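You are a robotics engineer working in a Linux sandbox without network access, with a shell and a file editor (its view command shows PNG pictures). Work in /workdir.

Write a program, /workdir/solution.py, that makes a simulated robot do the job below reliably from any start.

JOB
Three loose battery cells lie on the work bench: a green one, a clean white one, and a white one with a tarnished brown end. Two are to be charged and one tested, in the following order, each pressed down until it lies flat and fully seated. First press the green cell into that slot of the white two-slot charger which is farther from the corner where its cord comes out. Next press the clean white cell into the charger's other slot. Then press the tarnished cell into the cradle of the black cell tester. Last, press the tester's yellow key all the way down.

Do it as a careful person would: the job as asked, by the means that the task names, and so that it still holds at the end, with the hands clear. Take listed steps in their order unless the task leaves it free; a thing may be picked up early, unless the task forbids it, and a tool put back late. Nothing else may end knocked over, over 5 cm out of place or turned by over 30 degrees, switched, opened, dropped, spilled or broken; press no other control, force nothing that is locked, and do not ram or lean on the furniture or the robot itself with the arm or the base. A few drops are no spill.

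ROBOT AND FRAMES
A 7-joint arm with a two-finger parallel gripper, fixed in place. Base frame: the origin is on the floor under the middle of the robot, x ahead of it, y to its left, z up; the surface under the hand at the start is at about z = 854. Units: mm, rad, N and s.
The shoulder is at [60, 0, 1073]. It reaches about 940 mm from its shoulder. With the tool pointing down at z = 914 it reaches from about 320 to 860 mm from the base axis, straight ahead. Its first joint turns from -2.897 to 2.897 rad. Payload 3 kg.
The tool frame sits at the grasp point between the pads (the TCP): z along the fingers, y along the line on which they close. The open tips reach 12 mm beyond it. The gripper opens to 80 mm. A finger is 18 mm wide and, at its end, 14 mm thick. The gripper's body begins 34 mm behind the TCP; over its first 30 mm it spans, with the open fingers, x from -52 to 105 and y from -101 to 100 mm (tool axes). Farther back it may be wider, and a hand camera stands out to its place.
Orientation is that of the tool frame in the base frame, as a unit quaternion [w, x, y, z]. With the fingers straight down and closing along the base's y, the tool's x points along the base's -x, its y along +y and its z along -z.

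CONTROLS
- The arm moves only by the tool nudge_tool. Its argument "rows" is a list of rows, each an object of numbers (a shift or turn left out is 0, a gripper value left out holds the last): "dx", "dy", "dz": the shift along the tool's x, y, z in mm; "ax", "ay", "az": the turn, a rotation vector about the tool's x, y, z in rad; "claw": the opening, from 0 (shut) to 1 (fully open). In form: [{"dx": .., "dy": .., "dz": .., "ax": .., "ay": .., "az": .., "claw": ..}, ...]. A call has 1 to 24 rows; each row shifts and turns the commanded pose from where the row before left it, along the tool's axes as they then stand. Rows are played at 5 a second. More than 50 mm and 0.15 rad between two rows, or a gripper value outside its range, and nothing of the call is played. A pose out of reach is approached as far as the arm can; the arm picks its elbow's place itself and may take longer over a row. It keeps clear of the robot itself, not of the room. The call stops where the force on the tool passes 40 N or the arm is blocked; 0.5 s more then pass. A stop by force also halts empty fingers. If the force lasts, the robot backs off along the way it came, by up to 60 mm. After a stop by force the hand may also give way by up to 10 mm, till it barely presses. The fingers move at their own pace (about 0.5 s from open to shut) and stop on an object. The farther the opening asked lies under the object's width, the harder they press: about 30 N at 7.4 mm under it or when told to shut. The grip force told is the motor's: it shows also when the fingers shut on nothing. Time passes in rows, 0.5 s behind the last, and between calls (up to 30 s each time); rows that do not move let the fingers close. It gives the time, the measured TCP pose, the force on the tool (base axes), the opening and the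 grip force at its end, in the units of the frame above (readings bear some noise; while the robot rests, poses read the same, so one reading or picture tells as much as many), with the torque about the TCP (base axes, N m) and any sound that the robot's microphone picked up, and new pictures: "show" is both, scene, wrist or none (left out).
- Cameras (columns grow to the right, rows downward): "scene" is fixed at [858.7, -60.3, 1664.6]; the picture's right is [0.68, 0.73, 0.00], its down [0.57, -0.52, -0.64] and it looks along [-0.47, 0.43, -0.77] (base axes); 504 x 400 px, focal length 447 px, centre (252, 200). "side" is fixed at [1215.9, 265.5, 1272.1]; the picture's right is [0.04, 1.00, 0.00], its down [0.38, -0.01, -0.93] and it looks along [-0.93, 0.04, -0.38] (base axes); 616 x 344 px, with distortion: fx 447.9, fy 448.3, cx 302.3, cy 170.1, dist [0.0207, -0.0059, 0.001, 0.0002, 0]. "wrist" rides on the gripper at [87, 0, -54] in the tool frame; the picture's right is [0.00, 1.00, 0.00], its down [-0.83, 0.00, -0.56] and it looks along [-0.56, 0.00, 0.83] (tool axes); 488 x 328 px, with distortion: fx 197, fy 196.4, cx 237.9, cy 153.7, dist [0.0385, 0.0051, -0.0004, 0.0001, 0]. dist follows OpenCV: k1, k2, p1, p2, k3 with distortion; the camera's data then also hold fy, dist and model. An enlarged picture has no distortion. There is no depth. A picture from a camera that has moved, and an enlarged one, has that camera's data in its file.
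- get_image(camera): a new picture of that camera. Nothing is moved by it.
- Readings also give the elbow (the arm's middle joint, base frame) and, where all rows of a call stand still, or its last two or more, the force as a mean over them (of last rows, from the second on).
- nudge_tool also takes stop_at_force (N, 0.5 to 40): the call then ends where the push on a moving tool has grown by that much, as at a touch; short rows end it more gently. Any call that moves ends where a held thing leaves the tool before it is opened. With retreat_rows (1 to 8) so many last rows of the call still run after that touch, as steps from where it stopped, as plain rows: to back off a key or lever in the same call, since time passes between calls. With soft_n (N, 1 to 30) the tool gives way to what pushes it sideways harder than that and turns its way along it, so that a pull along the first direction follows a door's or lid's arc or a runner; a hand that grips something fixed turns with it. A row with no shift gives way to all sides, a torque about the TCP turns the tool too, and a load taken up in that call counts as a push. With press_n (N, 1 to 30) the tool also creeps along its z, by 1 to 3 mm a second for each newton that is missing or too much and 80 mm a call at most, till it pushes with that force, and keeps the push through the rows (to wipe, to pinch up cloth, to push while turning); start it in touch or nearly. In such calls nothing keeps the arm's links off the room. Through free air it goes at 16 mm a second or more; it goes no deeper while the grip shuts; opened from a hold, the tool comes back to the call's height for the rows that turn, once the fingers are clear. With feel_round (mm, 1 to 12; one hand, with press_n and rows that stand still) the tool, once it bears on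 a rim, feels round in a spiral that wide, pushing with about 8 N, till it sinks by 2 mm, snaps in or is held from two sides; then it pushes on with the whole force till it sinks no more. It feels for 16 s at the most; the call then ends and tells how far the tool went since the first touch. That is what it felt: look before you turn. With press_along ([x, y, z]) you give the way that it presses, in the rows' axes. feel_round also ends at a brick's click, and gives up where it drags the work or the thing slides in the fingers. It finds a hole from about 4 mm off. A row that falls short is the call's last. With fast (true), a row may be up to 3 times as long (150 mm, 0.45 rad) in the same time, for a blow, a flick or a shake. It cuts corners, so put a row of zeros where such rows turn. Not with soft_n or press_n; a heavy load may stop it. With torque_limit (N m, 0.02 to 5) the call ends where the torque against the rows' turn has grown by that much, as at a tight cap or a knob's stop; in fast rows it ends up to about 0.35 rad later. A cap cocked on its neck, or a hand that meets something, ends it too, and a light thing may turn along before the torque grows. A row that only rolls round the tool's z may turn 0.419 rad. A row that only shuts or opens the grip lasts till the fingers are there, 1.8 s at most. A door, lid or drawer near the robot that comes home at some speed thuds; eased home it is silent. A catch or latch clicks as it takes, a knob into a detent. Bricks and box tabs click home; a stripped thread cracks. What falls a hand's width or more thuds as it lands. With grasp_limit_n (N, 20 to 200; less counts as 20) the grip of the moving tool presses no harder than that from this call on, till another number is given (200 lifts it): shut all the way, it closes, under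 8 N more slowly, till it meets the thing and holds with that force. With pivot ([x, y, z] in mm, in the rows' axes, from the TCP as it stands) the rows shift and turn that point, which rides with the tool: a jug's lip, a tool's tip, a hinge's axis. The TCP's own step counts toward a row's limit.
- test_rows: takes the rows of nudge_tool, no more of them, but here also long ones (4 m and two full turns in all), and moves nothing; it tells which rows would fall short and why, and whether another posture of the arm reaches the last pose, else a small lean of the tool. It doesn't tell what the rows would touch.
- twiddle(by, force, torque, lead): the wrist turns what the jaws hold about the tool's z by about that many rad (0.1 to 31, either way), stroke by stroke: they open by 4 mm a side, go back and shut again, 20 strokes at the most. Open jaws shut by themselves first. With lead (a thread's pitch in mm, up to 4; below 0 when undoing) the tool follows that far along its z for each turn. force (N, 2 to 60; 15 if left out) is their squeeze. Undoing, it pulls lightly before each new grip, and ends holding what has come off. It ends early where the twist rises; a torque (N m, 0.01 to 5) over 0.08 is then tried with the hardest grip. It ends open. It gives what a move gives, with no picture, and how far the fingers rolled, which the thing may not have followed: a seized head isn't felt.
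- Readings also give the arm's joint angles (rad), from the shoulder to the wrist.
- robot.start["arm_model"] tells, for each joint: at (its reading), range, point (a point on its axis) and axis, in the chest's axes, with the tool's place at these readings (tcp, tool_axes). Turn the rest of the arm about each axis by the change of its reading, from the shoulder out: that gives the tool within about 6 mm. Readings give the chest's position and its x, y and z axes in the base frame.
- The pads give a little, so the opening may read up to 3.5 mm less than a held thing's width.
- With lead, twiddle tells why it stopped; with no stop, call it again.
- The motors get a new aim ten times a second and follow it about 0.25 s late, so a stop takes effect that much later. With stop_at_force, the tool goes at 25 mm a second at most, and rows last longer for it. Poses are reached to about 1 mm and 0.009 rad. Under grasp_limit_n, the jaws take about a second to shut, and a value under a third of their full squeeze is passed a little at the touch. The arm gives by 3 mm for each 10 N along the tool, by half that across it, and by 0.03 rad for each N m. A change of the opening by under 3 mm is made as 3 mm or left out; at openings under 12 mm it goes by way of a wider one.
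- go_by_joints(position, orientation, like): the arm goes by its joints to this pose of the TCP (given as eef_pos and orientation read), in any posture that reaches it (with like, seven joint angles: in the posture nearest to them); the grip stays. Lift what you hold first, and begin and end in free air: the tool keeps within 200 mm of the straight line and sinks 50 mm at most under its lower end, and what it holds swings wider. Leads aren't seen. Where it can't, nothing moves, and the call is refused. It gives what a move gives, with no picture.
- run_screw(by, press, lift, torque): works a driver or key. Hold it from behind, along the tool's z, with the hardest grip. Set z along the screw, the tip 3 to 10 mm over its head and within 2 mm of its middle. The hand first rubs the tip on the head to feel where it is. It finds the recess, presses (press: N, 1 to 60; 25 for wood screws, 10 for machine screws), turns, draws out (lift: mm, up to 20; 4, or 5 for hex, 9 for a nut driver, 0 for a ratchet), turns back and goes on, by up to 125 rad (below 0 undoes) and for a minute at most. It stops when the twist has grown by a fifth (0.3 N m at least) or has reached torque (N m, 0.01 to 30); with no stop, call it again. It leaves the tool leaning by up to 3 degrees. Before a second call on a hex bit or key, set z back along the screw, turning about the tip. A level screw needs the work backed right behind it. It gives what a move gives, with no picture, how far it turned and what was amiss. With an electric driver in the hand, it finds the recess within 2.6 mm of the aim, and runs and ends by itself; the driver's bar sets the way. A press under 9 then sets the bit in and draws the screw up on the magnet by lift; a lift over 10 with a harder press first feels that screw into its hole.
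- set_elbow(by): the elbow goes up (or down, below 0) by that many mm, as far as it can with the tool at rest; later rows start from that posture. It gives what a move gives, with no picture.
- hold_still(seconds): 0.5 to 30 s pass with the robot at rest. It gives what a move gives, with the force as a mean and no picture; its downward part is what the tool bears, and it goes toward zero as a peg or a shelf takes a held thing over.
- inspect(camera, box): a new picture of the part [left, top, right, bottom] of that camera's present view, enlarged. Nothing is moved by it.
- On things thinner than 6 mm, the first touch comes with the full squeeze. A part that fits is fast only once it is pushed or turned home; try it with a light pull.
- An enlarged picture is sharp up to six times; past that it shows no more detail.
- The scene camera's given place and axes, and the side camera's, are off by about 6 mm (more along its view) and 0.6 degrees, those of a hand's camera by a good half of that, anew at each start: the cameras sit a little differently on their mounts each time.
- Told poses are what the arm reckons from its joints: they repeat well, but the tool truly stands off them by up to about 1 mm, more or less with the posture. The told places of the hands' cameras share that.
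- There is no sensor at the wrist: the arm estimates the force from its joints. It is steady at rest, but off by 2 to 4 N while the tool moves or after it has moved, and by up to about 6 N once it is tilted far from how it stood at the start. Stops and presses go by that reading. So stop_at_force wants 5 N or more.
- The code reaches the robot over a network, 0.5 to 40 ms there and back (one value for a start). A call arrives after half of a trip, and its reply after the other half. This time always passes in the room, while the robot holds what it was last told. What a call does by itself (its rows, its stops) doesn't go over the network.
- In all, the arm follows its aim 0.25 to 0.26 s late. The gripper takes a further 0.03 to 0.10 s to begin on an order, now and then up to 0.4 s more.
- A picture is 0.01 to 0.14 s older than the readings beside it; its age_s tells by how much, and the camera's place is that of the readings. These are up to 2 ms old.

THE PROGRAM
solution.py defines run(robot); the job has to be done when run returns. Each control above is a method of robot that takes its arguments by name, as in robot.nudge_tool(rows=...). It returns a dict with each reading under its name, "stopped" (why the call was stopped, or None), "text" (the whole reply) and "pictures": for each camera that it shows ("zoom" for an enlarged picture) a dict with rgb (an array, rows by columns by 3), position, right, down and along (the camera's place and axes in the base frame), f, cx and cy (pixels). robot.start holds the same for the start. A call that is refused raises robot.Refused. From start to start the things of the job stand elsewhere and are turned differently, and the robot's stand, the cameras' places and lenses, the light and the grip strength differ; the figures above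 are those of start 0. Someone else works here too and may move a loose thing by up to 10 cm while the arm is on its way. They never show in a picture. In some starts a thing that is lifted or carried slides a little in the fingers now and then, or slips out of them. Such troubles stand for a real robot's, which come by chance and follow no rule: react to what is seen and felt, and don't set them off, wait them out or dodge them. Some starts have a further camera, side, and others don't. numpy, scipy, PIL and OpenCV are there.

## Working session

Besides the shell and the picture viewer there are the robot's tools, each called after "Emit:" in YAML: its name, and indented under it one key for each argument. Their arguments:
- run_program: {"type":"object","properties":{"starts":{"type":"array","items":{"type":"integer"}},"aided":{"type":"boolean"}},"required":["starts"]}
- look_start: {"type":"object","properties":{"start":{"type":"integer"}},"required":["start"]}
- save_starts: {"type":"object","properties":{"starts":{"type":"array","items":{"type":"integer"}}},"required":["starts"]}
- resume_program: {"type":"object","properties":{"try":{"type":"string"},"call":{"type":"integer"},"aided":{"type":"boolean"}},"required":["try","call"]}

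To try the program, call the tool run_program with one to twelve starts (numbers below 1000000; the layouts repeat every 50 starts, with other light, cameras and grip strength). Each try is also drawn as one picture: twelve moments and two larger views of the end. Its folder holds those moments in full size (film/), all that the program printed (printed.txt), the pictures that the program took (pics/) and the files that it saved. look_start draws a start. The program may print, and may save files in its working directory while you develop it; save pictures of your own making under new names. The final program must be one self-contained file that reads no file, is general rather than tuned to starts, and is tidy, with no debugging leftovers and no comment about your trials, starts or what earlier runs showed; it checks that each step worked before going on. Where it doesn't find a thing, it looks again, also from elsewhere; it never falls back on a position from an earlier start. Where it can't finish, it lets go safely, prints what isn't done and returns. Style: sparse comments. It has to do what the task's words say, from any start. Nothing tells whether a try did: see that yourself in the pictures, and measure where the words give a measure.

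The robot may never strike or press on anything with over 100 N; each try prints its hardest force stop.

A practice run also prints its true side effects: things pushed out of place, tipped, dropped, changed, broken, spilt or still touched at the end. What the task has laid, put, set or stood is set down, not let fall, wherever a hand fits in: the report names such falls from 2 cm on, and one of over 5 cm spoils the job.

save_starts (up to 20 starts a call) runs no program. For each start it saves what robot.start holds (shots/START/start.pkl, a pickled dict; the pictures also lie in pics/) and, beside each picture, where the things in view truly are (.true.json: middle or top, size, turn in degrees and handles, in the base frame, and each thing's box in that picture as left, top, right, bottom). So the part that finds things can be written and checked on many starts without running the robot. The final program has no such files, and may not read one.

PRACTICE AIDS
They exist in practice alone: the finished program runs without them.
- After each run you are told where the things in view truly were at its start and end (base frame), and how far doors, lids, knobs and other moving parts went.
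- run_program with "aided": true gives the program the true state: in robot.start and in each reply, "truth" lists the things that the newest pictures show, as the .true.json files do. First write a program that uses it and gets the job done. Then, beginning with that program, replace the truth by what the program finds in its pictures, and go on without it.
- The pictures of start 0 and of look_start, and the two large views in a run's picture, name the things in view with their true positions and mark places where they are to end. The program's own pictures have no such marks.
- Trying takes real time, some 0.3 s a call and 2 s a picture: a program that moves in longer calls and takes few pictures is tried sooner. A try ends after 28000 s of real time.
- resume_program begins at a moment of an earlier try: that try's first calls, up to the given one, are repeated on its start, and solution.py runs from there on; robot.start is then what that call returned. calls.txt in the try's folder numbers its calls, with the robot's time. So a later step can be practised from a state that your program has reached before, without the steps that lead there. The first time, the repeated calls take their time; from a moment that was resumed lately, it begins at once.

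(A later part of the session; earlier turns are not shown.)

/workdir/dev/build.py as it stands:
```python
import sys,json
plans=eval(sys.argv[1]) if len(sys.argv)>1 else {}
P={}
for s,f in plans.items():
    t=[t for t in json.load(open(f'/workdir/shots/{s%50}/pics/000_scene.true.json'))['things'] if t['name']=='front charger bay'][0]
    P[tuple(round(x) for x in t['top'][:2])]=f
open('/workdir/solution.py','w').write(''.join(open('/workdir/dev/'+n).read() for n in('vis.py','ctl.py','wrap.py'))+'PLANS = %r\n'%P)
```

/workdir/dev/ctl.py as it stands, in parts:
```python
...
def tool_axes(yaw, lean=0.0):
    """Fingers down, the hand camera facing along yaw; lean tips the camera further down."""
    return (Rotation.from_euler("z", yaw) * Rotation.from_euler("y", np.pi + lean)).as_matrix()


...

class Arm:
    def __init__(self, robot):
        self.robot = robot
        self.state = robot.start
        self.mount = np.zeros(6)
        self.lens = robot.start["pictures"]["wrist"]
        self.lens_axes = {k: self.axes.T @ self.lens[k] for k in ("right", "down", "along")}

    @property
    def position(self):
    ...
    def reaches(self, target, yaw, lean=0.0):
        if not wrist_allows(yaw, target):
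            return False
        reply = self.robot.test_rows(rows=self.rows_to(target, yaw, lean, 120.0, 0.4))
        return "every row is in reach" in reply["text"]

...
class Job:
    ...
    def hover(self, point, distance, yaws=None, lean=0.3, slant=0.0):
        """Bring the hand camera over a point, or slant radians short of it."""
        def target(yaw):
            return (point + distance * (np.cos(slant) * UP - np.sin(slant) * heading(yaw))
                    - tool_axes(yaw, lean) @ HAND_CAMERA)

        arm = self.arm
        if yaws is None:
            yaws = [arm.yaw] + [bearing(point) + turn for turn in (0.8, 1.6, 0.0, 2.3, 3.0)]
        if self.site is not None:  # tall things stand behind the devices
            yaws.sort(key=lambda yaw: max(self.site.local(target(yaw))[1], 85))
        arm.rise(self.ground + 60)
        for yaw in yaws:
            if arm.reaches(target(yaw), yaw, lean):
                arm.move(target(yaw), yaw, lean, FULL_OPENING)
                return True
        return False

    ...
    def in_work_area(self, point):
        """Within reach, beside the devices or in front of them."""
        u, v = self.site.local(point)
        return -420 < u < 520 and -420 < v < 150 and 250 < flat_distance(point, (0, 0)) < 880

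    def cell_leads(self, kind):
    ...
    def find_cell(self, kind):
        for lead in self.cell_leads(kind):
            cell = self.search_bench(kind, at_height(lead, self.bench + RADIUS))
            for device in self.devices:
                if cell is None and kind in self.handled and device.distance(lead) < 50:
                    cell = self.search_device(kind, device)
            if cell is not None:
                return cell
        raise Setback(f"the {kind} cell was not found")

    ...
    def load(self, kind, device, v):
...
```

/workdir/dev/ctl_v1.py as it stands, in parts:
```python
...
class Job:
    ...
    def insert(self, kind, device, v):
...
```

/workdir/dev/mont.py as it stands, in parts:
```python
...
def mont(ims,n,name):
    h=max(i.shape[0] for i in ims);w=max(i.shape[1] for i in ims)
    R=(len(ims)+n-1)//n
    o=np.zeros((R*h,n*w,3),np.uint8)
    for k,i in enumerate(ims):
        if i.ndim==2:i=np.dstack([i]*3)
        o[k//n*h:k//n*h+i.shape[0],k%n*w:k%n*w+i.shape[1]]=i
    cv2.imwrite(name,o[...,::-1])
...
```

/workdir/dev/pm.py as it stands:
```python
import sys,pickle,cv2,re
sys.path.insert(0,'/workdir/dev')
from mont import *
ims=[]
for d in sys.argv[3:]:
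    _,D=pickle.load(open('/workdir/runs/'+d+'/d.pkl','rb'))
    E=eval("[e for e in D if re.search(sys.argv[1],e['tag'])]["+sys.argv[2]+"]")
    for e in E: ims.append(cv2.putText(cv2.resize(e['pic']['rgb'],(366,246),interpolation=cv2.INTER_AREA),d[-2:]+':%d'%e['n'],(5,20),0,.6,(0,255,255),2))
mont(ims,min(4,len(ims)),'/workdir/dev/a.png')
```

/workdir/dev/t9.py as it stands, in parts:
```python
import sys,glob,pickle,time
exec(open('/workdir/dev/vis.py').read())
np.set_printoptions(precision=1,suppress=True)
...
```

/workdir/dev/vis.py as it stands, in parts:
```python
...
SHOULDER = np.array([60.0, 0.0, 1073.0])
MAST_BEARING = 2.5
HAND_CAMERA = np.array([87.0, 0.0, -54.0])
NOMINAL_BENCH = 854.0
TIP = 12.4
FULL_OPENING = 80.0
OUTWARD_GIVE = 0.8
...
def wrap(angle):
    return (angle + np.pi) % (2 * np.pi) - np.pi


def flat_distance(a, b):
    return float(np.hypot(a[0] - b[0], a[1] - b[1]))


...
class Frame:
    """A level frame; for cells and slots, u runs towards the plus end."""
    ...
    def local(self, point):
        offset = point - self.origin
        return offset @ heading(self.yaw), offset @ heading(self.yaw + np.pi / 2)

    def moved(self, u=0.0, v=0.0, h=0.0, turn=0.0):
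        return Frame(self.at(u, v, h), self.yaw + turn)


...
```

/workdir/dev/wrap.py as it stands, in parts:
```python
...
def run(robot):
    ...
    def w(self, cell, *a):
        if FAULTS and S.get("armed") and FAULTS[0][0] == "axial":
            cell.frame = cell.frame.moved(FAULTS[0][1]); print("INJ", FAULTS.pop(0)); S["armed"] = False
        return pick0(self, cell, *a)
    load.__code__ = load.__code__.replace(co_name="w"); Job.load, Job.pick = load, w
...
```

Emit:
run_program:
  starts: [901006,399771,30501,22583,971562,799358,232510]
  aided: true

```text
start 901006: the program ran to its end; ended at 229 s after 245 calls; force stops 0; side effects: none; picture: runs/023_start901006/film.png
truly, at the start (base frame, mm): rechargeable cell middle [34.0, 365.0, 849.0], turned 95.0 degrees; front charger bay top [33.0, 649.0, 868.0], turned -4.0 degrees; rechargeable cell middle [76.0, 328.0, 849.0], turned -125.0 degrees; back charger bay top [37.0, 699.0, 868.0], turned -4.0 degrees; tarnished cell middle [303.0, 391.0, 849.0], turned -46.0 degrees; tester cradle top [241.0, 610.0, 864.0], turned -4.0 degrees; cell tester test key middle [278.0, 668.0, 871.0], slid to -0.0 (shut 0.0, open 5.0); left work bench drawer middle [-6.0, 468.0, 731.0], slid to 0.0 (shut 0.0, open 320.0)
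truly, at the end (base frame, mm): rechargeable cell middle [34.0, 649.0, 875.0], turned -4.0 degrees; front charger bay top [34.0, 649.0, 868.0], turned -4.0 degrees; rechargeable cell middle [37.0, 699.0, 875.0], turned -4.0 degrees; back charger bay top [37.0, 699.0, 868.0], turned -4.0 degrees; tarnished cell middle [240.0, 611.0, 871.0], turned -4.0 degrees; tester cradle top [240.0, 610.0, 864.0], turned -4.0 degrees; cell tester test key middle [278.0, 667.0, 871.0], slid to -0.0 (shut 0.0, open 5.0); cell tester middle [243.0, 649.0, 862.0], turned -4.0 degrees; stick lighter middle [461.0, 595.0, 853.0], turned -4.0 degrees; stick lighter trigger middle [436.0, 597.0, 871.0], slid to -0.0 (shut 0.0, open 5.0); candle snuffer middle [469.0, 675.0, 858.0], turned -4.0 degrees; cell tray middle [228.0, 852.0, 850.0], turned -4.0 degrees; cell charger middle [46.0, 684.0, 864.0], turned -4.0 degrees; lantern door middle [240.0, 977.0, 933.0], turned to 0.0 degrees (shut 0.0, open 120.0); lantern door middle [70.0, 988.0, 933.0], turned to 0.0 degrees (shut 0.0, open 120.0); candle lantern middle [240.0, 1041.0, 979.0], turned -4.0 degrees
truly, parts that move: cell tester test key slides from 0 (shut) to 5 (open) mm: -0 at the start, -0 to 5 on the way, -0 at the end; left work bench drawer slides from 0 (shut) to 320 (open) mm: 0 at the start, 0 to 0 on the way, 0 at the end; stick lighter trigger slides from 0 (shut) to 5 (open) mm: -0 at the start, -0 to -0 on the way, -0 at the end; lantern door turns from 0 (shut) to 120 (open) degrees: 0 at the start, 0 to 0 on the way, 0 at the end; lantern door turns from 0 (shut) to 120 (open) degrees: 0 at the start, 0 to 0 on the way, 0 at the end; wind-up lamp crank turns from 0 (shut) to 360 (open) degrees: -0 at the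 start, -0 to -0 on the way, -0 at the end; lantern door turns from 0 (shut) to 120 (open) degrees: 0 at the start, 0 to 0 on the way, 0 at the end; middle work bench drawer slides from 0 (shut) to 320 (open) mm: 0 at the start, 0 to 0 on the way, 0 at the end

start 399771: the program ran to its end; ended at 216 s after 243 calls; force stops 0; side effects: none; picture: runs/023_start399771/film.png
truly, at the start (base frame, mm): rechargeable cell middle [53.0, 612.0, 850.0], turned -22.0 degrees; front charger bay top [80.0, 714.0, 869.0], turned -6.0 degrees; rechargeable cell middle [145.0, 425.0, 850.0], turned -8.0 degrees; back charger bay top [85.0, 763.0, 869.0], turned -6.0 degrees; tarnished cell middle [334.0, 435.0, 850.0], turned 52.0 degrees; tester cradle top [287.0, 668.0, 865.0], turned -6.0 degrees; cell tester test key middle [326.0, 725.0, 872.0], slid to -0.0 (shut 0.0, open 5.0)
truly, at the end (base frame, mm): rechargeable cell middle [80.0, 715.0, 876.0], turned -6.0 degrees; front charger bay top [80.0, 714.0, 869.0], turned -6.0 degrees; rechargeable cell middle [85.0, 764.0, 876.0], turned -6.0 degrees; back charger bay top [85.0, 763.0, 869.0], turned -6.0 degrees; tarnished cell middle [287.0, 668.0, 872.0], turned -6.0 degrees; tester cradle top [287.0, 669.0, 865.0], turned -6.0 degrees; cell tester test key middle [326.0, 725.0, 872.0], slid to -0.0 (shut 0.0, open 5.0); cell tester middle [291.0, 709.0, 863.0], turned -6.0 degrees; stick lighter middle [506.0, 647.0, 854.0], turned -6.0 degrees; stick lighter trigger middle [481.0, 649.0, 872.0], slid to -0.0 (shut 0.0, open 5.0); candle snuffer middle [517.0, 726.0, 859.0], turned -6.0 degrees; cell tray middle [280.0, 910.0, 851.0], turned -6.0 degrees; cell charger middle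 [93.0, 748.0, 865.0], turned -6.0 degrees; wind-up lamp crank middle [594.0, 830.0, 898.0], turned to -0.0 degrees (shut 0.0, open 360.0); lantern door middle [296.0, 1035.0, 934.0], turned to 0.0 degrees (shut 0.0, open 120.0); wind-up lamp middle [605.0, 939.0, 985.0], turned -6.0 degrees
truly, parts that move: cell tester test key slides from 0 (shut) to 5 (open) mm: -0 at the start, -0 to 5 on the way, -0 at the end; lantern door turns from 0 (shut) to 120 (open) degrees: 0 at the start, 0 to 0 on the way, 0 at the end; lantern door turns from 0 (shut) to 120 (open) degrees: 0 at the start, 0 to 0 on the way, 0 at the end; left work bench drawer slides from 0 (shut) to 320 (open) mm: 0 at the start, 0 to 0 on the way, 0 at the end; stick lighter trigger slides from 0 (shut) to 5 (open) mm: -0 at the start, -0 to -0 on the way, -0 at the end; wind-up lamp crank turns from 0 (shut) to 360 (open) degrees: -0 at the start, -0 to -0 on the way, -0 at the end; lantern door turns from 0 (shut) to 120 (open) degrees: 0 at the start, 0 to 0 on the way, 0 at the end; middle work bench drawer slides from 0 (shut) to 320 (open) mm: 0 at the start, 0 to 0 on the way, 0 at the end

start 30501: the program ran to its end; ended at 222 s after 235 calls; force stops 0; side effects: none; picture: runs/023_start30501/film.png
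truly, at the start (base frame, mm): rechargeable cell middle [204.0, 621.0, 857.0], turned 147.0 degrees; front charger bay top [419.0, 475.0, 876.0], turned -43.0 degrees; rechargeable cell middle [411.0, 202.0, 857.0], turned -47.0 degrees; back charger bay top [453.0, 512.0, 876.0], turned -43.0 degrees; tarnished cell middle [492.0, 96.0, 857.0], turned 152.0 degrees; tester cradle top [555.0, 313.0, 872.0], turned -43.0 degrees; cell tester test key middle [620.0, 334.0, 879.0], slid to -0.0 (shut 0.0, open 5.0); cell tester middle [582.0, 342.0, 870.0], turned -43.0 degrees; stick lighter trigger middle [697.0, 179.0, 879.0], slid to -0.0 (shut 0.0, open 5.0); stick lighter middle [715.0, 162.0, 861.0], turned -43.0 degrees
truly, at the end (base frame, mm): rechargeable cell middle [419.0, 477.0, 882.0], turned -43.0 degrees; front charger bay top [419.0, 476.0, 876.0], turned -43.0 degrees; rechargeable cell middle [453.0, 512.0, 883.0], turned -43.0 degrees; back charger bay top [453.0, 512.0, 876.0], turned -43.0 degrees; tarnished cell middle [555.0, 314.0, 879.0], turned -43.0 degrees; tester cradle top [556.0, 314.0, 872.0], turned -43.0 degrees; cell tester test key middle [621.0, 335.0, 879.0], slid to -0.0 (shut 0.0, open 5.0); cell tester middle [583.0, 343.0, 870.0], turned -43.0 degrees; stick lighter middle [715.0, 162.0, 861.0], turned -43.0 degrees; stick lighter trigger middle [697.0, 179.0, 879.0], slid to -0.0 (shut 0.0, open 5.0); candle snuffer middle [772.0, 218.0, 866.0], turned -43.0 degrees; cell tray middle [698.0, 508.0, 858.0], turned -43.0 degrees; cell charger middle [450.0, 494.0, 872.0], turned -43.0 degrees; wind-up lamp crank middle [897.0, 253.0, 905.0], turned to -0.0 degrees (shut 0.0, open 360.0); lantern door middle [786.0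, 598.0, 941.0], turned to 0.0 degrees (shut 0.0, open 120.0); lantern door middle [663.0, 714.0, 941.0], turned to 0.0 degrees (shut 0.0, open 120.0)
truly, parts that move: cell tester test key slides from 0 (shut) to 5 (open) mm: -0 at the start, -0 to 5 on the way, -0 at the end; stick lighter trigger slides from 0 (shut) to 5 (open) mm: -0 at the start, -0 to -0 on the way, -0 at the end; lantern door turns from 0 (shut) to 120 (open) degrees: 0 at the start, 0 to 0 on the way, 0 at the end; lantern door turns from 0 (shut) to 120 (open) degrees: 0 at the start, 0 to 0 on the way, 0 at the end; wind-up lamp crank turns from 0 (shut) to 360 (open) degrees: -0 at the start, -0 to -0 on the way, -0 at the end; lantern door turns from 0 (shut) to 120 (open) degrees: 0 at the start, 0 to 0 on the way, 0 at the end; left work bench drawer slides from 0 (shut) to 320 (open) mm: 0 at the start, 0 to 0 on the way, 0 at the end; middle work bench drawer slides from 0 (shut) to 320 (open) mm: 0 at the start, 0 to 0 on the way, 0 at the end

start 22583: the program ran to its end; ended at 225 s after 230 calls; force stops 0; side effects: none; picture: runs/023_start22583/film.png
truly, at the start (base frame, mm): rechargeable cell middle [475.0, 89.0, 850.0], turned -53.0 degrees; front charger bay top [627.0, 18.0, 869.0], turned -91.0 degrees; rechargeable cell middle [456.0, -3.0, 850.0], turned 64.0 degrees; back charger bay top [677.0, 17.0, 869.0], turned -91.0 degrees; tarnished cell middle [462.0, -236.0, 850.0], turned 170.0 degrees; tester cradle top [597.0, -192.0, 865.0], turned -91.0 degrees; cell tester test key middle [657.0, -226.0, 872.0], slid to -0.0 (shut 0.0, open 5.0); cell charger middle [662.0, 7.0, 865.0], turned -91.0 degrees; cell tester middle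 [637.0, -193.0, 863.0], turned -91.0 degrees; left work bench drawer middle [444.0, 48.0, 732.0], slid to 0.0 (shut 0.0, open 320.0)
truly, at the end (base frame, mm): rechargeable cell middle [627.0, 18.0, 876.0], turned -91.0 degrees; front charger bay top [626.0, 18.0, 869.0], turned -91.0 degrees; rechargeable cell middle [677.0, 17.0, 876.0], turned -91.0 degrees; back charger bay top [676.0, 17.0, 869.0], turned -91.0 degrees; tarnished cell middle [599.0, -190.0, 872.0], turned -91.0 degrees; tester cradle top [598.0, -190.0, 865.0], turned -92.0 degrees; cell tester test key middle [657.0, -225.0, 872.0], slid to -0.0 (shut 0.0, open 5.0); cell tester middle [638.0, -191.0, 863.0], turned -92.0 degrees; stick lighter middle [592.0, -412.0, 854.0], turned -91.0 degrees; stick lighter trigger middle [593.0, -387.0, 872.0], slid to -0.0 (shut 0.0, open 5.0); candle snuffer middle [672.0, -417.0, 859.0], turned -91.0 degrees; cell tray middle [838.0, -167.0, 851.0], turned -91.0 degrees; cell charger middle [660.0, 7.0, 865.0], turned -91.0 degrees; wind-up lamp crank middle [781.0, -486.0, 899.0], turned to -0.0 degrees (shut 0.0, open 360.0); lantern door middle [964.0, -173.0, 934.0], turned to 0.0 degrees (shut 0.0, open 120.0); wind-up lamp middle [891.0, -488.0, 986.0], turned -91.0 degrees
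truly, parts that move: cell tester test key slides from 0 (shut) to 5 (open) mm: -0 at the start, -0 to 5 on the way, -0 at the end; left work bench drawer slides from 0 (shut) to 320 (open) mm: 0 at the start, 0 to 0 on the way, 0 at the end; lantern door turns from 0 (shut) to 120 (open) degrees: 0 at the start, 0 to 0 on the way, 0 at the end; lantern door turns from 0 (shut) to 120 (open) degrees: 0 at the start, 0 to 0 on the way, 0 at the end; stick lighter trigger slides from 0 (shut) to 5 (open) mm: -0 at the start, -0 to -0 on the way, -0 at the end; wind-up lamp crank turns from 0 (shut) to 360 (open) degrees: -0 at the start, -0 to -0 on the way, -0 at the end; lantern door turns from 0 (shut) to 120 (open) degrees: 0 at the start, 0 to 0 on the way, 0 at the end

start 971562: the program ran to its end; ended at 268 s after 289 calls; force stops 0; side effects: none; picture: runs/023_start971562/film.png
truly, at the start (base frame, mm): rechargeable cell middle [696.0, 76.0, 848.0], turned 37.0 degrees; front charger bay top [661.0, -14.0, 867.0], turned -89.0 degrees; rechargeable cell middle [394.0, -111.0, 848.0], turned 114.0 degrees; back charger bay top [711.0, -13.0, 867.0], turned -89.0 degrees; tarnished cell middle [576.0, -335.0, 848.0], turned -47.0 degrees; tester cradle top [640.0, -224.0, 863.0], turned -89.0 degrees; cell tester test key middle [701.0, -256.0, 870.0], slid to -0.0 (shut 0.0, open 5.0); cell charger middle [696.0, -23.0, 863.0], turned -89.0 degrees; left work bench drawer middle [477.0, 9.0, 730.0], slid to 0.0 (shut 0.0, open 320.0)
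truly, at the end (base frame, mm): rechargeable cell middle [660.0, -13.0, 874.0], turned -89.0 degrees; front charger bay top [660.0, -13.0, 867.0], turned -89.0 degrees; rechargeable cell middle [711.0, -12.0, 874.0], turned -89.0 degrees; back charger bay top [710.0, -12.0, 867.0], turned -89.0 degrees; tarnished cell middle [641.0, -224.0, 870.0], turned -89.0 degrees; tester cradle top [641.0, -224.0, 863.0], turned -89.0 degrees; cell tester test key middle [701.0, -256.0, 870.0], slid to -0.0 (shut 0.0, open 5.0); cell tester middle [681.0, -223.0, 861.0], turned -89.0 degrees; stick lighter middle [645.0, -444.0, 852.0], turned -89.0 degrees; stick lighter trigger middle [644.0, -419.0, 870.0], slid to -0.0 (shut 0.0, open 5.0); candle snuffer middle [725.0, -446.0, 857.0], turned -89.0 degrees; cell tray middle [880.0, -189.0, 849.0], turned -89.0 degrees; cell charger middle [696.0, -23.0, 863.0], turned -89.0 degrees; wind-up lamp crank middle [837.0, -510.0, 896.0], turned to -0.0 degrees (shut 0.0, open 360.0); lantern door middle [1005.0, -190.0, 932.0], turned to 0.0 degrees (shut 0.0, open 120.0); wind-up lamp middle [946.0, -508.0, 983.0], turned -89.0 degrees
truly, parts that move: cell tester test key slides from 0 (shut) to 5 (open) mm: -0 at the start, -0 to 5 on the way, -0 at the end; left work bench drawer slides from 0 (shut) to 320 (open) mm: 0 at the start, 0 to 0 on the way, 0 at the end; lantern door turns from 0 (shut) to 120 (open) degrees: 0 at the start, 0 to 0 on the way, 0 at the end; lantern door turns from 0 (shut) to 120 (open) degrees: 0 at the start, 0 to 0 on the way, 0 at the end; stick lighter trigger slides from 0 (shut) to 5 (open) mm: -0 at the start, -0 to -0 on the way, -0 at the end; wind-up lamp crank turns from 0 (shut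) to 360 (open) degrees: -0 at the start, -0 to -0 on the way, -0 at the end; lantern door turns from 0 (shut) to 120 (open) degrees: 0 at the start, 0 to 0 on the way, 0 at the end

start 799358: the program ran to its end; ended at 218 s after 227 calls; force stops 0; side effects: none; picture: runs/023_start799358/film.png
truly, at the start (base frame, mm): rechargeable cell middle [459.0, 135.0, 861.0], turned 150.0 degrees; front charger bay top [647.0, -25.0, 880.0], turned -96.0 degrees; rechargeable cell middle [414.0, -37.0, 861.0], turned -34.0 degrees; back charger bay top [697.0, -30.0, 880.0], turned -96.0 degrees; tarnished cell middle [305.0, -326.0, 861.0], turned 37.0 degrees; tester cradle top [601.0, -231.0, 876.0], turned -96.0 degrees; cell tester test key middle [657.0, -270.0, 883.0], slid to -0.0 (shut 0.0, open 5.0); stick lighter trigger middle [581.0, -425.0, 883.0], slid to -0.0 (shut 0.0, open 5.0); stick lighter middle [578.0, -450.0, 865.0], turned -96.0 degrees; cell tester middle [640.0, -235.0, 874.0], turned -96.0 degrees; candle snuffer middle [658.0, -461.0, 870.0], turned -96.0 degrees; middle work bench drawer middle [416.0, -483.0, 743.0], slid to 0.0 (shut 0.0, open 320.0)
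truly, at the end (base frame, mm): rechargeable cell middle [647.0, -25.0, 887.0], turned -96.0 degrees; front charger bay top [646.0, -25.0, 880.0], turned -96.0 degrees; rechargeable cell middle [696.0, -30.0, 887.0], turned -96.0 degrees; back charger bay top [696.0, -30.0, 880.0], turned -96.0 degrees; tarnished cell middle [601.0, -232.0, 883.0], turned -95.0 degrees; tester cradle top [601.0, -232.0, 876.0], turned -96.0 degrees; cell tester test key middle [657.0, -271.0, 883.0], slid to -0.0 (shut 0.0, open 5.0); cell tester middle [640.0, -236.0, 874.0], turned -96.0 degrees; stick lighter middle [578.0, -450.0, 865.0], turned -96.0 degrees; stick lighter trigger middle [581.0, -425.0, 883.0], slid to -0.0 (shut 0.0, open 5.0); candle snuffer middle [658.0, -461.0, 870.0], turned -96.0 degrees; cell tray middle [842.0, -225.0, 862.0], turned -96.0 degrees; cell charger middle [680.0, -39.0, 876.0], turned -96.0 degrees; wind-up lamp crank middle [761.0, -539.0, 909.0], turned to -0.0 degrees (shut 0.0, open 360.0); lantern door middle [967.0, -242.0, 945.0], turned to 0.0 degrees (shut 0.0, open 120.0); wind-up lamp middle [870.0, -550.0, 996.0], turned -96.0 degrees
truly, parts that move: cell tester test key slides from 0 (shut) to 5 (open) mm: -0 at the start, -0 to 5 on the way, -0 at the end; stick lighter trigger slides from 0 (shut) to 5 (open) mm: -0 at the start, -0 to -0 on the way, -0 at the end; middle work bench drawer slides from 0 (shut) to 320 (open) mm: 0 at the start, 0 to 0 on the way, 0 at the end; lantern door turns from 0 (shut) to 120 (open) degrees: 0 at the start, 0 to 0 on the way, 0 at the end; lantern door turns from 0 (shut) to 120 (open) degrees: 0 at the start, 0 to 0 on the way, 0 at the end; left work bench drawer slides from 0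 (shut) to 320 (open) mm: 0 at the start, 0 to 0 on the way, 0 at the end; lantern door turns from 0 (shut) to 120 (open) degrees: 0 at the start, 0 to 0 on the way, 0 at the end; tool box lid turns from 0 (shut) to 105 (open) degrees: -0 at the start, -0 to -0 on the way, -0 at the end

start 232510: the program ran to its end; ended at 224 s after 243 calls; force stops 0; side effects: none; picture: runs/023_start232510/film.png
truly, at the start (base frame, mm): rechargeable cell middle [458.0, 550.0, 860.0], turned 37.0 degrees; front charger bay top [545.0, 413.0, 879.0], turned -52.0 degrees; rechargeable cell middle [397.0, 269.0, 860.0], turned 108.0 degrees; back charger bay top [584.0, 444.0, 879.0], turned -52.0 degrees; tarnished cell middle [503.0, 115.0, 860.0], turned -161.0 degrees; tester cradle top [655.0, 232.0, 875.0], turned -52.0 degrees; cell tester test key middle [723.0, 244.0, 882.0], slid to -0.0 (shut 0.0, open 5.0); cell charger middle [579.0, 427.0, 875.0], turned -52.0 degrees; left work bench drawer middle [384.0, 320.0, 742.0], slid to 0.0 (shut 0.0, open 320.0); cell tester middle [687.0, 257.0, 873.0], turned -52.0 degrees
truly, at the end (base frame, mm): rechargeable cell middle [545.0, 414.0, 886.0], turned -51.0 degrees; front charger bay top [544.0, 413.0, 879.0], turned -52.0 degrees; rechargeable cell middle [585.0, 445.0, 886.0], turned -51.0 degrees; back charger bay top [584.0, 444.0, 879.0], turned -52.0 degrees; tarnished cell middle [655.0, 232.0, 882.0], turned -51.0 degrees; tester cradle top [655.0, 232.0, 875.0], turned -52.0 degrees; cell tester test key middle [723.0, 243.0, 882.0], slid to -0.0 (shut 0.0, open 5.0); cell tester middle [687.0, 256.0, 873.0], turned -52.0 degrees; stick lighter middle [791.0, 60.0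, 864.0], turned -52.0 degrees; stick lighter trigger middle [776.0, 79.0, 882.0], slid to -0.0 (shut 0.0, open 5.0); candle snuffer middle [856.0, 106.0, 869.0], turned -52.0 degrees; cell tray middle [825.0, 404.0, 861.0], turned -52.0 degrees; cell charger middle [578.0, 427.0, 875.0], turned -52.0 degrees; wind-up lamp crank middle [984.0, 122.0, 908.0], turned to -0.0 degrees (shut 0.0, open 360.0); lantern door middle [926.0, 479.0, 944.0], turned to 0.0 degrees (shut 0.0, open 120.0); wind-up lamp middle [1070.0, 190.0, 995.0], turned -52.0 degrees
truly, parts that move: cell tester test key slides from 0 (shut) to 5 (open) mm: -0 at the start, -0 to 5 on the way, -0 at the end; left work bench drawer slides from 0 (shut) to 320 (open) mm: 0 at the start, 0 to 0 on the way, 0 at the end; lantern door turns from 0 (shut) to 120 (open) degrees: 0 at the start, 0 to 0 on the way, 0 at the end; lantern door turns from 0 (shut) to 120 (open) degrees: 0 at the start, 0 to 0 on the way, 0 at the end; stick lighter trigger slides from 0 (shut) to 5 (open) mm: -0 at the start, -0 to -0 on the way, -0 at the end; wind-up lamp crank turns from 0 (shut) to 360 (open) degrees: -0 at the start, -0 to -0 on the way, -0 at the end; lantern door turns from 0 (shut) to 120 (open) degrees: 0 at the start, 0 to 0 on the way, 0 at the end; middle work bench drawer slides from 0 (shut) to 320 (open) mm: 0 at the start, 0 to 0 on the way, 0 at the end
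```

```bash
cd /workdir && python3 dev/sum.py 023; cat > dev/lift.py <<'E'
import re,glob,sys
R=[]
for f in sorted(glob.glob('/workdir/runs/%s_*/log.txt'%sys.argv[1])):
    L=[re.match(r'\d+ (\S+) \S+ (\[.*?\]) (\[.*?\]) (\S+) (\S+)',l) for l in open(f)]; L=[(m[1],eval(m[2])) for m in L if m]
    for i,l in enumerate(L):
        if l[0]=='load/pick/grip': R.append('%.1f'%(l[1][2]-min(x[1][2] for x in L[i-9:i])))
print(*R)
E
python3 dev/lift.py 023
```

```text
22583  |855.4(10) h0.6,6.6 37.8(0) 34.1(11) 39.6(21)v1. |855.5(10) h-1.4,6.2 37.2(6) 33.8(11) 39.6(17)v1. |855.3(5) h0.1,6.3 34.0(5) 30.3(11) 35.7(17)v2. 30.1(17) 
     slides [-1.0, 0.5, 0.1, 0.0, 0.7, -0.0] ['END [([869.0, 883.0], 1), ([869.0, 883.0], 2), ([865.0, 879.0], 1)]']
30501  |862.1(6) h-0.,7.6 36.5(7) 34.3(8) 39.9(15)v0.7 |861.9(7) h1.3,6.9 38.0(6) 34.5(8) 40.0(18)v0. |862.2(6) h-0.2,6.4 33.6(2) 29.3(9) 35.8(18)v-1.4 29.8(17) 
     slides [0.6, -0.2, -0.4, 0.5, -0.4, 0.4] ['END [([876.0, 889.0], 0), ([876.0, 889.0], 0), ([872.0, 886.0], 1)]']
232510  |864.6(7) h0.3,6.1 37.8(6) 32.6(6) 40.0(21)v1.4 |864.9(5) h-1.5,5.8 37.7(5) 33.5(12) 39.6(21)v1.4 |865.1(6) h0.3,6.2 33.5(10) 29.9(10) 35.5(16)v0. 29.6(16) 
     slides [-0.0, 0.2, -0.7, 0.3, -0.2, -0.4] ['END [([879.0, 893.0], 2), ([879.0, 893.0], 1), ([875.0, 889.0], 2)]']
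399771  |855.4(6) h1.3,6.8 38.0(11) 33.4(14) 39.9(21)v0. |855.7(5) h0.8,6.2 37.7(9) 33.4(10) 39.6(19)v1. |855.6(5) h-0.3,6.7 33.8(0) 29.8(7) 35.6(18)v0. 29.7(19) 
     slides [-0.8, 0.5, 0.2, 0.2, -0.3, 0.2] ['END [([869.0, 883.0], 1), ([869.0, 883.0], 1), ([865.0, 879.0], 1)]']
     Setback: a pose was out of reach
799358  |866.1(8) h0.7,7.1 38.0(4) 34.7(12) 39.8(18)v0. |866.1(5) h0.1,6.4 38.0(2) 34.4(14) 39.8(24)v0. |866.1(6) h-0.6,6.1 33.2(9) 30.5(12) 35.9(17)v0. 29.9(17) 
     slides [-0.2, -0.2, -0.3, -0.2, -0.3, -0.1] ['END [([880.0, 894.0], 1), ([879.0, 894.0], 3), ([876.0, 890.0], 1)]']
901006  |854.3(7) h-0.6,7.6 37.4(10) 34.2(10) 39.5(18)v0. |854.0(7) h0.6,6.2 37.9(4) 33.7(13) 39.7(21)v0. |854.1(9) h-0.1,7.3 33.7(11) 29.4(11) 35.7(21)v1. 29.6(16) 
     slides [1.5, 0.1, 0.3, 0.1, 1.2, 0.2] ['END [([868.0, 882.0], 1), ([868.0, 882.0], 1), ([864.0, 878.0], 1)]']
971562  |851.9(9) h1.7,4.9 38.0(9) 34.3(11) 40.0(25)v0. |852.4(8) h-1.2,5.6 37.4(4) 33.3(12) 39.2(21)v1. |852.1(6) h-0.5,5.2 33.6(6) 29.4(7) 35.6(17)v0. 29.6(18) 
     slides [0.3, -0.3, -0.1, 0.2, 0.0, -0.0] ['END [([867.0, 881.0], 2), ([867.0, 881.0], 0), ([863.0, 877.0], 1)]']
1.0 0.9 1.1 1.3 1.4 1.2 1.3 1.2 0.9 1.5 1.0 1.1 1.0 1.1 1.1 0.8 1.3 1.0 1.2 1.0 0.9
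```

```bash
cd /workdir && grep -B14 -A12 "^Setback" runs/023_start399771/log.txt | cut -c1-330; echo; grep -E "measure_cell|spot_device|search_bench/hover/move" runs/023_start971562/log.txt | cut -c1-120
```

```text
215 load/seat/press/push/shift 191.6 [287.6, 669.1, 894.5] [1.0, -0.6, 7.5] 0.0 27.5 cell [ 0.5 -1.1 19.5] t2 slot [287.0, 668.0] c[0. 0.] t[0.5 1.2] 
216 load/seat/press/push/shift 192.5 [287.5, 668.5, 891.3] [1.0, 0.5, 9.2] 0.0 27.1 cell [ 0.4 -0.5 19.3] t1 slot [287.0, 668.0] c[0. 0.] t[0.4 0.5] 
217 load/seat/press/push/shift 193.4 [287.5, 668.5, 891.2] [-0.7, -2.6, 15.2] 0.0 27.3 cell [ 0.4 -0.5 19.2] t1 slot [287.0, 668.0] c[0. 0.] t[0.4 0.5] 
218 load/seat/press/push/shift 194.4 [287.5, 668.5, 891.2] [-1.3, -4.0, 18.8] 0.0 27.2 cell [ 0.4 -0.6 19.2] t1 slot [287.0, 668.0] c[0. 0.] t[0.4 0.5] 
219 load/seat/press/push/shift 195.3 [287.5, 669.8, 891.4] [-0.1, -0.7, 1.1] 0.0 27.2 cell [ 0.3 -1.8 19.4] t1 slot [287.0, 668.0] c[0. 0.] t[0.3 1.8] 
220 load/hover/rise/shift 196.2 [287.4, 669.1, 915.0] [1.4, -0.1, -1.7] 0.0 27.5 cell [ 0.3 -1.  43. ] t1 slot [287.0, 668.0] c[0. 0.] t[0.3 1.1] 
221 test every row is in reach
222 load/hover/move 197.5 [348.2, 663.4, 958.4] [-0.7, 1.0, -1.2] 79.9 0.0 cell [47.3 -1.5 94.8] t1 
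223 load/look 198.5 [348.4, 663.0, 958.3] [-0.8, -0.3, -1.2] 79.9 0.1 cell [47.8 -1.2 94.7] t1 
225 test every row is in reach
226 press_key/hover/move 200.5 [386.1, 718.4, 971.3] [1.1, 1.5, 0.4] 79.9 0.1  
227 press_key/look 201.5 [385.8, 718.5, 971.3] [0.9, 1.6, 0.3] 79.9 0.0  
  > measure_key [324.93 725.68 878.8 ]
229 press_key/move 202.4 [360.8, 724.1, 949.5] [1.0, 0.6, 0.3] 0.0 26.1  !! ['out of reach, approached as far as the arm can: row 2 (row 2: joint 4 at its end (1 is at the shoulder); short by 20.0 mm and 0.035 rad)']
Setback: a pose was out of reach
230 test every row is in reach
231 press_key/hover/move 203.7 [385.0, 718.1, 971.1] [-0.1, -0.5, -1.2] 79.9 0.0  
232 press_key/look 204.7 [385.1, 718.1, 971.0] [-0.3, 0.7, -0.9] 79.9 0.1  
  > measure_key [324.77 725.5  878.8 ]
234 press_key/move 206.0 [324.8, 726.6, 920.8] [1.5, 0.0, -0.7] 0.0 25.8 cell [ 31.8 -61.8  49.1] t1 
235 press_key/move 207.6 [325.0, 725.6, 894.6] [0.2, -0.3, 0.1] 0.0 26.5 cell [ 32.5 -61.   22.2] t1 
236 press_key/press/push/shift 208.5 [325.1, 725.7, 891.0] [0.7, -0.3, 1.2] 0.0 25.6 cell [ 32.6 -61.1  18.6] t1 
237 press_key/press/push/shift 209.4 [325.0, 725.5, 887.8] [0.6, -0.9, 3.5] 0.0 26.4 cell [ 32.5 -60.9  15.4] t1 
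238 press_key/press/push/shift 210.3 [325.1, 725.8, 885.5] [0.4, -1.0, 6.2] 0.0 25.8 cell [ 32.6 -61.2  13.1] t1 !! ['heard: click']
239 press_key/press/push/shift 211.2 [325.1, 726.0, 885.4] [-0.2, -2.6, 10.8] 0.0 26.0 cell [ 32.7 -61.3  13. ] t1 
240 press_key/press/push/shift 212.1 [325.2, 726.0, 885.4] [-1.0, -1.5, 14.4] 0.0 25.8 cell [ 32.8 -61.4  12.7] t1 
241 press_key/press/push/shift 213.0 [325.2, 726.0, 885.3] [-1.7, -3.8, 19.1] 0.0 26.4 cell [ 32.8 -60.4  12.6] t1 

  > spot_device (0.7180227637290955, F(694.2 -59.4 880.0 @90))
  > spot_device (0.7168071269989014, F(656.4 -17.1 880.0 @-90))
  > spot_device (0.6527865529060364, F(632.9 -231.5 862.4 @-84))
  > spot_device (0.8123111128807068, F(639.8 -223.7 862.4 @-90))
42 load/find_cell/search_bench/hover/move 36.9 [695.8, 131.4, 1009.5] [1.2, -0.3, 0.5] 80.1 0.1  
  > measure_cell ('green', F(695.0 75.2 847.4 @37))
105 load/find_cell/search_bench/hover/move 97.7 [685.0, 365.6, 1001.8] [0.6, 0.6, 0.7] 80.1 0.0  
106 load/find_cell/search_bench/hover/move 99.5 [689.4, 454.1, 1009.0] [-0.2, 2.1, 0.5] 80.1 0.1  
110 load/find_cell/search_bench/hover/move 102.5 [609.6, 427.9, 1010.3] [-1.6, 0.6, 0.1] 80.1 0.0  
114 load/find_cell/search_bench/hover/move 105.1 [628.9, 458.4, 1009.9] [-0.7, 0.5, -0.1] 80.1 0.1  
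119 load/find_cell/search_bench/hover/move 108.1 [689.2, 454.3, 1009.4] [1.1, 1.0, -0.1] 80.1 0.0  
123 load/find_cell/search_bench/hover/move 111.1 [609.4, 427.8, 1010.3] [0.4, 0.6, 0.0] 80.1 0.1  
127 load/find_cell/search_bench/hover/move 113.7 [629.0, 458.1, 1010.1] [0.0, 0.5, 0.1] 80.1 0.0  
132 load/find_cell/search_bench/hover/move 119.4 [363.1, -59.0, 1009.2] [-0.8, 2.2, -0.4] 80.1 0.1  
  > measure_cell ('white', F(392.9 -111.1 847.4 @113))
192 load/find_cell/search_bench/hover/move 179.7 [689.0, 453.5, 1011.7] [-0.8, 0.6, 1.0] 79.8 0.1  
196 load/find_cell/search_bench/hover/move 182.7 [608.8, 427.6, 1009.6] [-0.6, 0.2, -0.1] 79.8 0.1  
200 load/find_cell/search_bench/hover/move 185.4 [628.5, 457.6, 1009.9] [0.2, -0.5, -0.5] 79.8 0.1  
205 load/find_cell/search_bench/hover/move 188.5 [689.0, 454.5, 1010.0] [-2.1, 0.9, -0.5] 79.8 0.0  
209 load/find_cell/search_bench/hover/move 191.6 [609.8, 426.8, 1010.3] [0.0, 0.4, -0.2] 79.8 0.1  
213 load/find_cell/search_bench/hover/move 194.2 [628.8, 458.0, 1010.0] [-2.0, -0.1, 1.3] 79.8 0.1  
218 load/find_cell/search_bench/hover/move 200.6 [543.0, -282.3, 1006.7] [1.0, 1.2, 1.2] 79.8 0.0  
  > measure_cell ('tarnished', F(574.1 -334.9 847.4 @-47))
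```

```bash
cd /workdir && python3 dev/pm.py search_bench 2:10 023_start971562; grep -E "spot_cells" runs/023_start971562/log.txt | sed -n 6,9p | cut -c1-250; grep -c "calibrate/look" runs/023_*/log.txt; python3 - <<'E'
import sys,pickle,json,glob
sys.path.insert(0,'/workdir/dev')
from vis import *
U=[];K=[];DR=[]
for d in glob.glob('/workdir/shots/*'):
    T=[t for f in glob.glob(d+'/pics/*.true.json') for t in json.load(open(f))['things']]
    g=lambda n:[t for t in T if t['name']==n]
    t=g('front charger bay')[0]; site=Frame(np.array(t['top']),np.radians(t['yaw']))
    U+=[site.local(np.array(t['centre'])) for t in T if t['name'].endswith(' cell')]
    K.append([flat_distance(SHOULDER,g(n)[0].get('top') or g(n)[0]['centre']) for n in('back charger bay','cell tester test key') if g(n)])
    DR+=[site.local(np.array(t['centre'])) for t in g('left work bench drawer')]
U=np.array(U);print(U.min(0),U.max(0)); print(sorted(round(max(k)) for k in K)[-12:]); print(np.min(DR,0),np.max(DR,0))
E
```

```text
  > spot_cells [(0.596876323223114, F(725.2 397.1 847.4 @70)), (0.45628345012664795, F(645.2 371.1 847.4 @40)), (0.4340730309486389, F(665.2 401.1 847.4 @70)), (0.3773466944694519, F(681.2 417.1 847.4 @40))]
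  > spot_cells [(0.16506338119506836, F(845.2 393.1 847.4 @0)), (0.08215045928955078, F(681.2 337.1 847.4 @90))]
  > spot_cells [(0.09707212448120117, F(786.0 369.1 847.4 @0)), (0.09365290403366089, F(814.0 529.1 847.4 @70)), (0.09222058951854706, F(600.4 427.5 847.4 @75)), (0.0897531509399414, F(699.6 367.5 847.4 @0))]
  > spot_cells [(0.09503793716430664, F(679.2 337.1 847.4 @90))]
runs/023_start22583/log.txt:6
runs/023_start232510/log.txt:6
runs/023_start30501/log.txt:6
runs/023_start399771/log.txt:6
runs/023_start799358/log.txt:6
runs/023_start901006/log.txt:6
runs/023_start971562/log.txt:6
[-269.00930464 -327.61788331] [351.09792043  36.56538591]
[720, 721, 727, 727, 727, 734, 734, 739, 744, 744, 772, 772]
[ -28.82613365 -184.15441357] [ -24.82660949 -182.63362129]
```

View /workdir/dev/a.png

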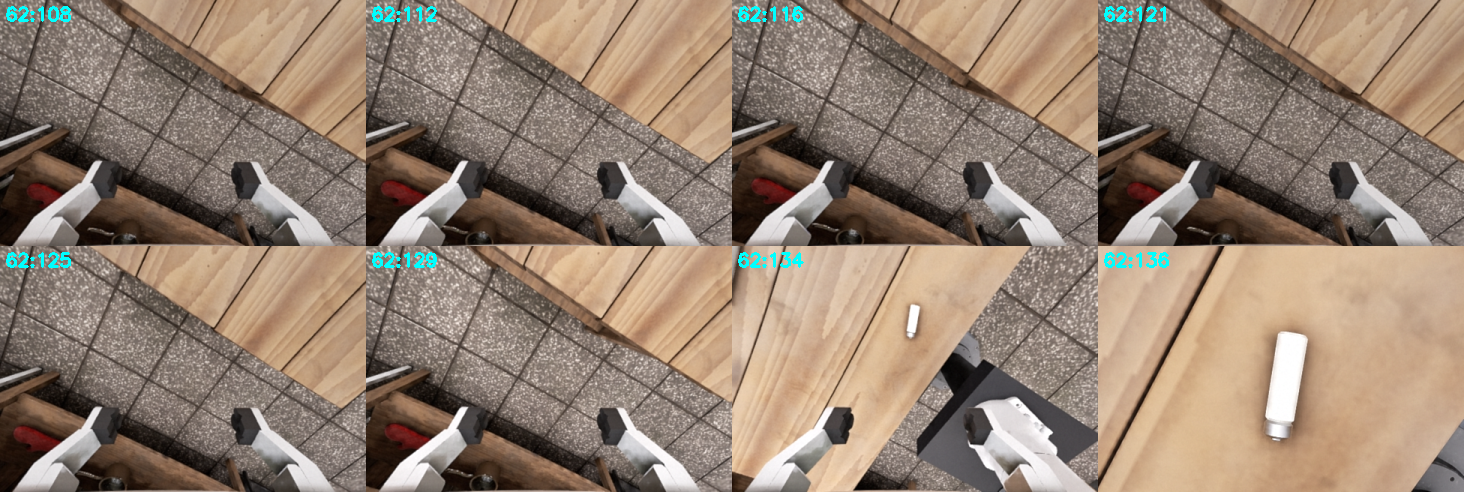

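```bash
cd /workdir && python3 dev/sum.py 011 | grep -A1 "^21"; python3 - <<'E'
import sys,pickle,cv2,re
sys.path.insert(0,'/workdir/dev')
from mont import *
ims=[]
for d in ('011_start21','012_start21','023_start30501'):
    _,D=pickle.load(open('/workdir/runs/'+d+'/d.pkl','rb'))
    for e in [e for e in D if e['tag']=='load/look']: ims.append(cv2.putText(cv2.resize(e['pic']['rgb'],(440,296),interpolation=cv2.INTER_AREA),d+':%d'%e['n'],(5,20),0,.6,(0,255,255),2))
    if len(ims)==2: ims.append(ims[0]*0)
mont(ims,3,'/workdir/dev/a.png')
E
```

```text
21  |867.5(5) |899.3(12) |867.8(5) |867.1(9) h-1.3,5.5 37.6(1) 34.5(7) 39.7(17)v0. |867.1(7) 47.3(33)v-1.4 |899.2(8) |867.2(9) |867.5(6) h-1.8,7.5 37.3(13) 34.0(15) 39.4(18)v0.8 |867.3(9) 
     slides [0.3, -0.2, 0.1, 0.3] ['END [([881.0, 894.0], 90), ([881.0, 894.0], 0), ([877.0, 890.0], 180)]']
```

View /workdir/dev/a.png

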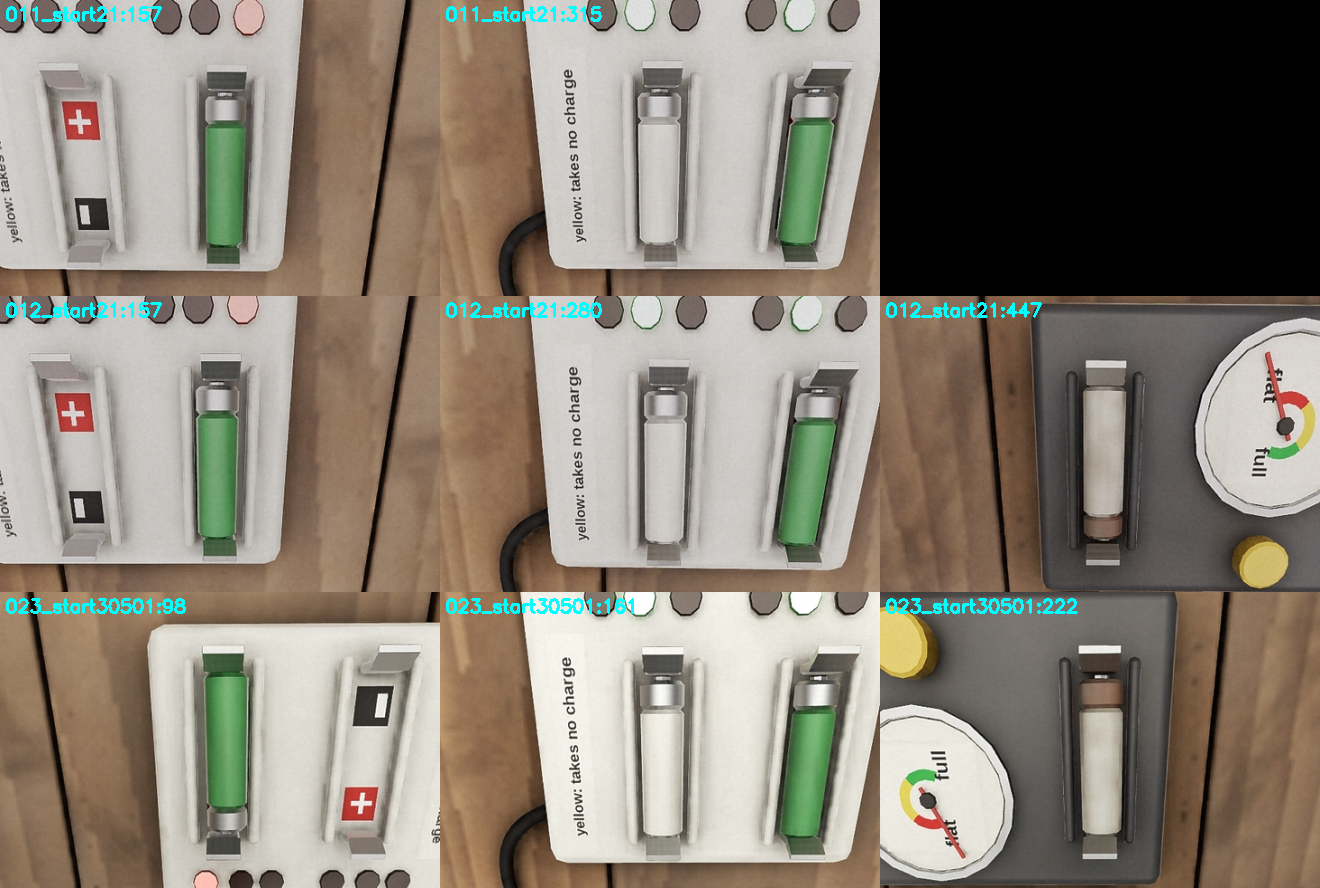

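```bash
cd /workdir && python3 - <<'E'
p='dev/ctl.py'; s=open(p).read()
s=s.replace('''class Arm:
''','''def stretch(target, yaw, lean):
    """How far the wrist would be from the shoulder."""
    corner = target - WRIST_TO_TCP * tool_axes(yaw, lean)[:, 2]
    return np.hypot(flat_distance(corner, SHOULDER) - WRIST_OFFSET, corner[2] - SHOULDER[2])


class Arm:
''')
s=s.replace('''            if arm.reaches(target(yaw), yaw, lean):
''','''            if stretch(target(yaw), yaw, lean) < EASY_STRETCH and arm.reaches(target(yaw), yaw, lean):
''')
s=s.replace('''        for lead in self.cell_leads(kind):
            cell = self''','''        visited = []
        for lead in self.cell_leads(kind):
            if any(flat_distance(lead, place) < 50 for place in visited):
                continue
            visited.append(lead)
            cell = self''')
s=s.replace("return -420 < u < 520","return -380 < u < 520")
open(p,'w').write(s)
p='dev/vis.py'; s=open(p).read()
s=s.replace('''MAST_BEARING = 2.5
''','''MAST_BEARING = 2.5
WRIST_TO_TCP = 207.0
WRIST_OFFSET = 88.0
EASY_STRETCH = 705.0
''',1)
open(p,'w').write(s)
p='dev/wrap.py'; s=open(p).read()
s=s.replace('''        return pick0(self, cell, *a)''','''        if FAULTS and S.get("armed") and FAULTS[0][0] == "stale":
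            cell.frame = cell.frame.moved(*FAULTS[0][1:]); self.last_seen[cell.kind] = cell.frame.origin; print("INJ", FAULTS.pop(0)); S["armed"] = False
        if FAULTS and S.get("armed") and FAULTS[0][0] == "device":
            d = self.tester if cell.kind == "tarnished" else self.charger
            d.frame = d.frame.moved(*FAULTS[0][1:]); print("INJ", FAULTS.pop(0)); S["armed"] = False
        return pick0(self, cell, *a)''')
open(p,'w').write(s)
E
python3 dev/build.py "{2:[('stale',40,-70,0,0.4),('device',-30,-45,0,0.1),('stale',-8,3,0,0)],9:[('device',3,48,0,0.0),('stale',60,0,0,0),('device',20,-80,0,-0.3)]}"
```

```text
(no output)
```

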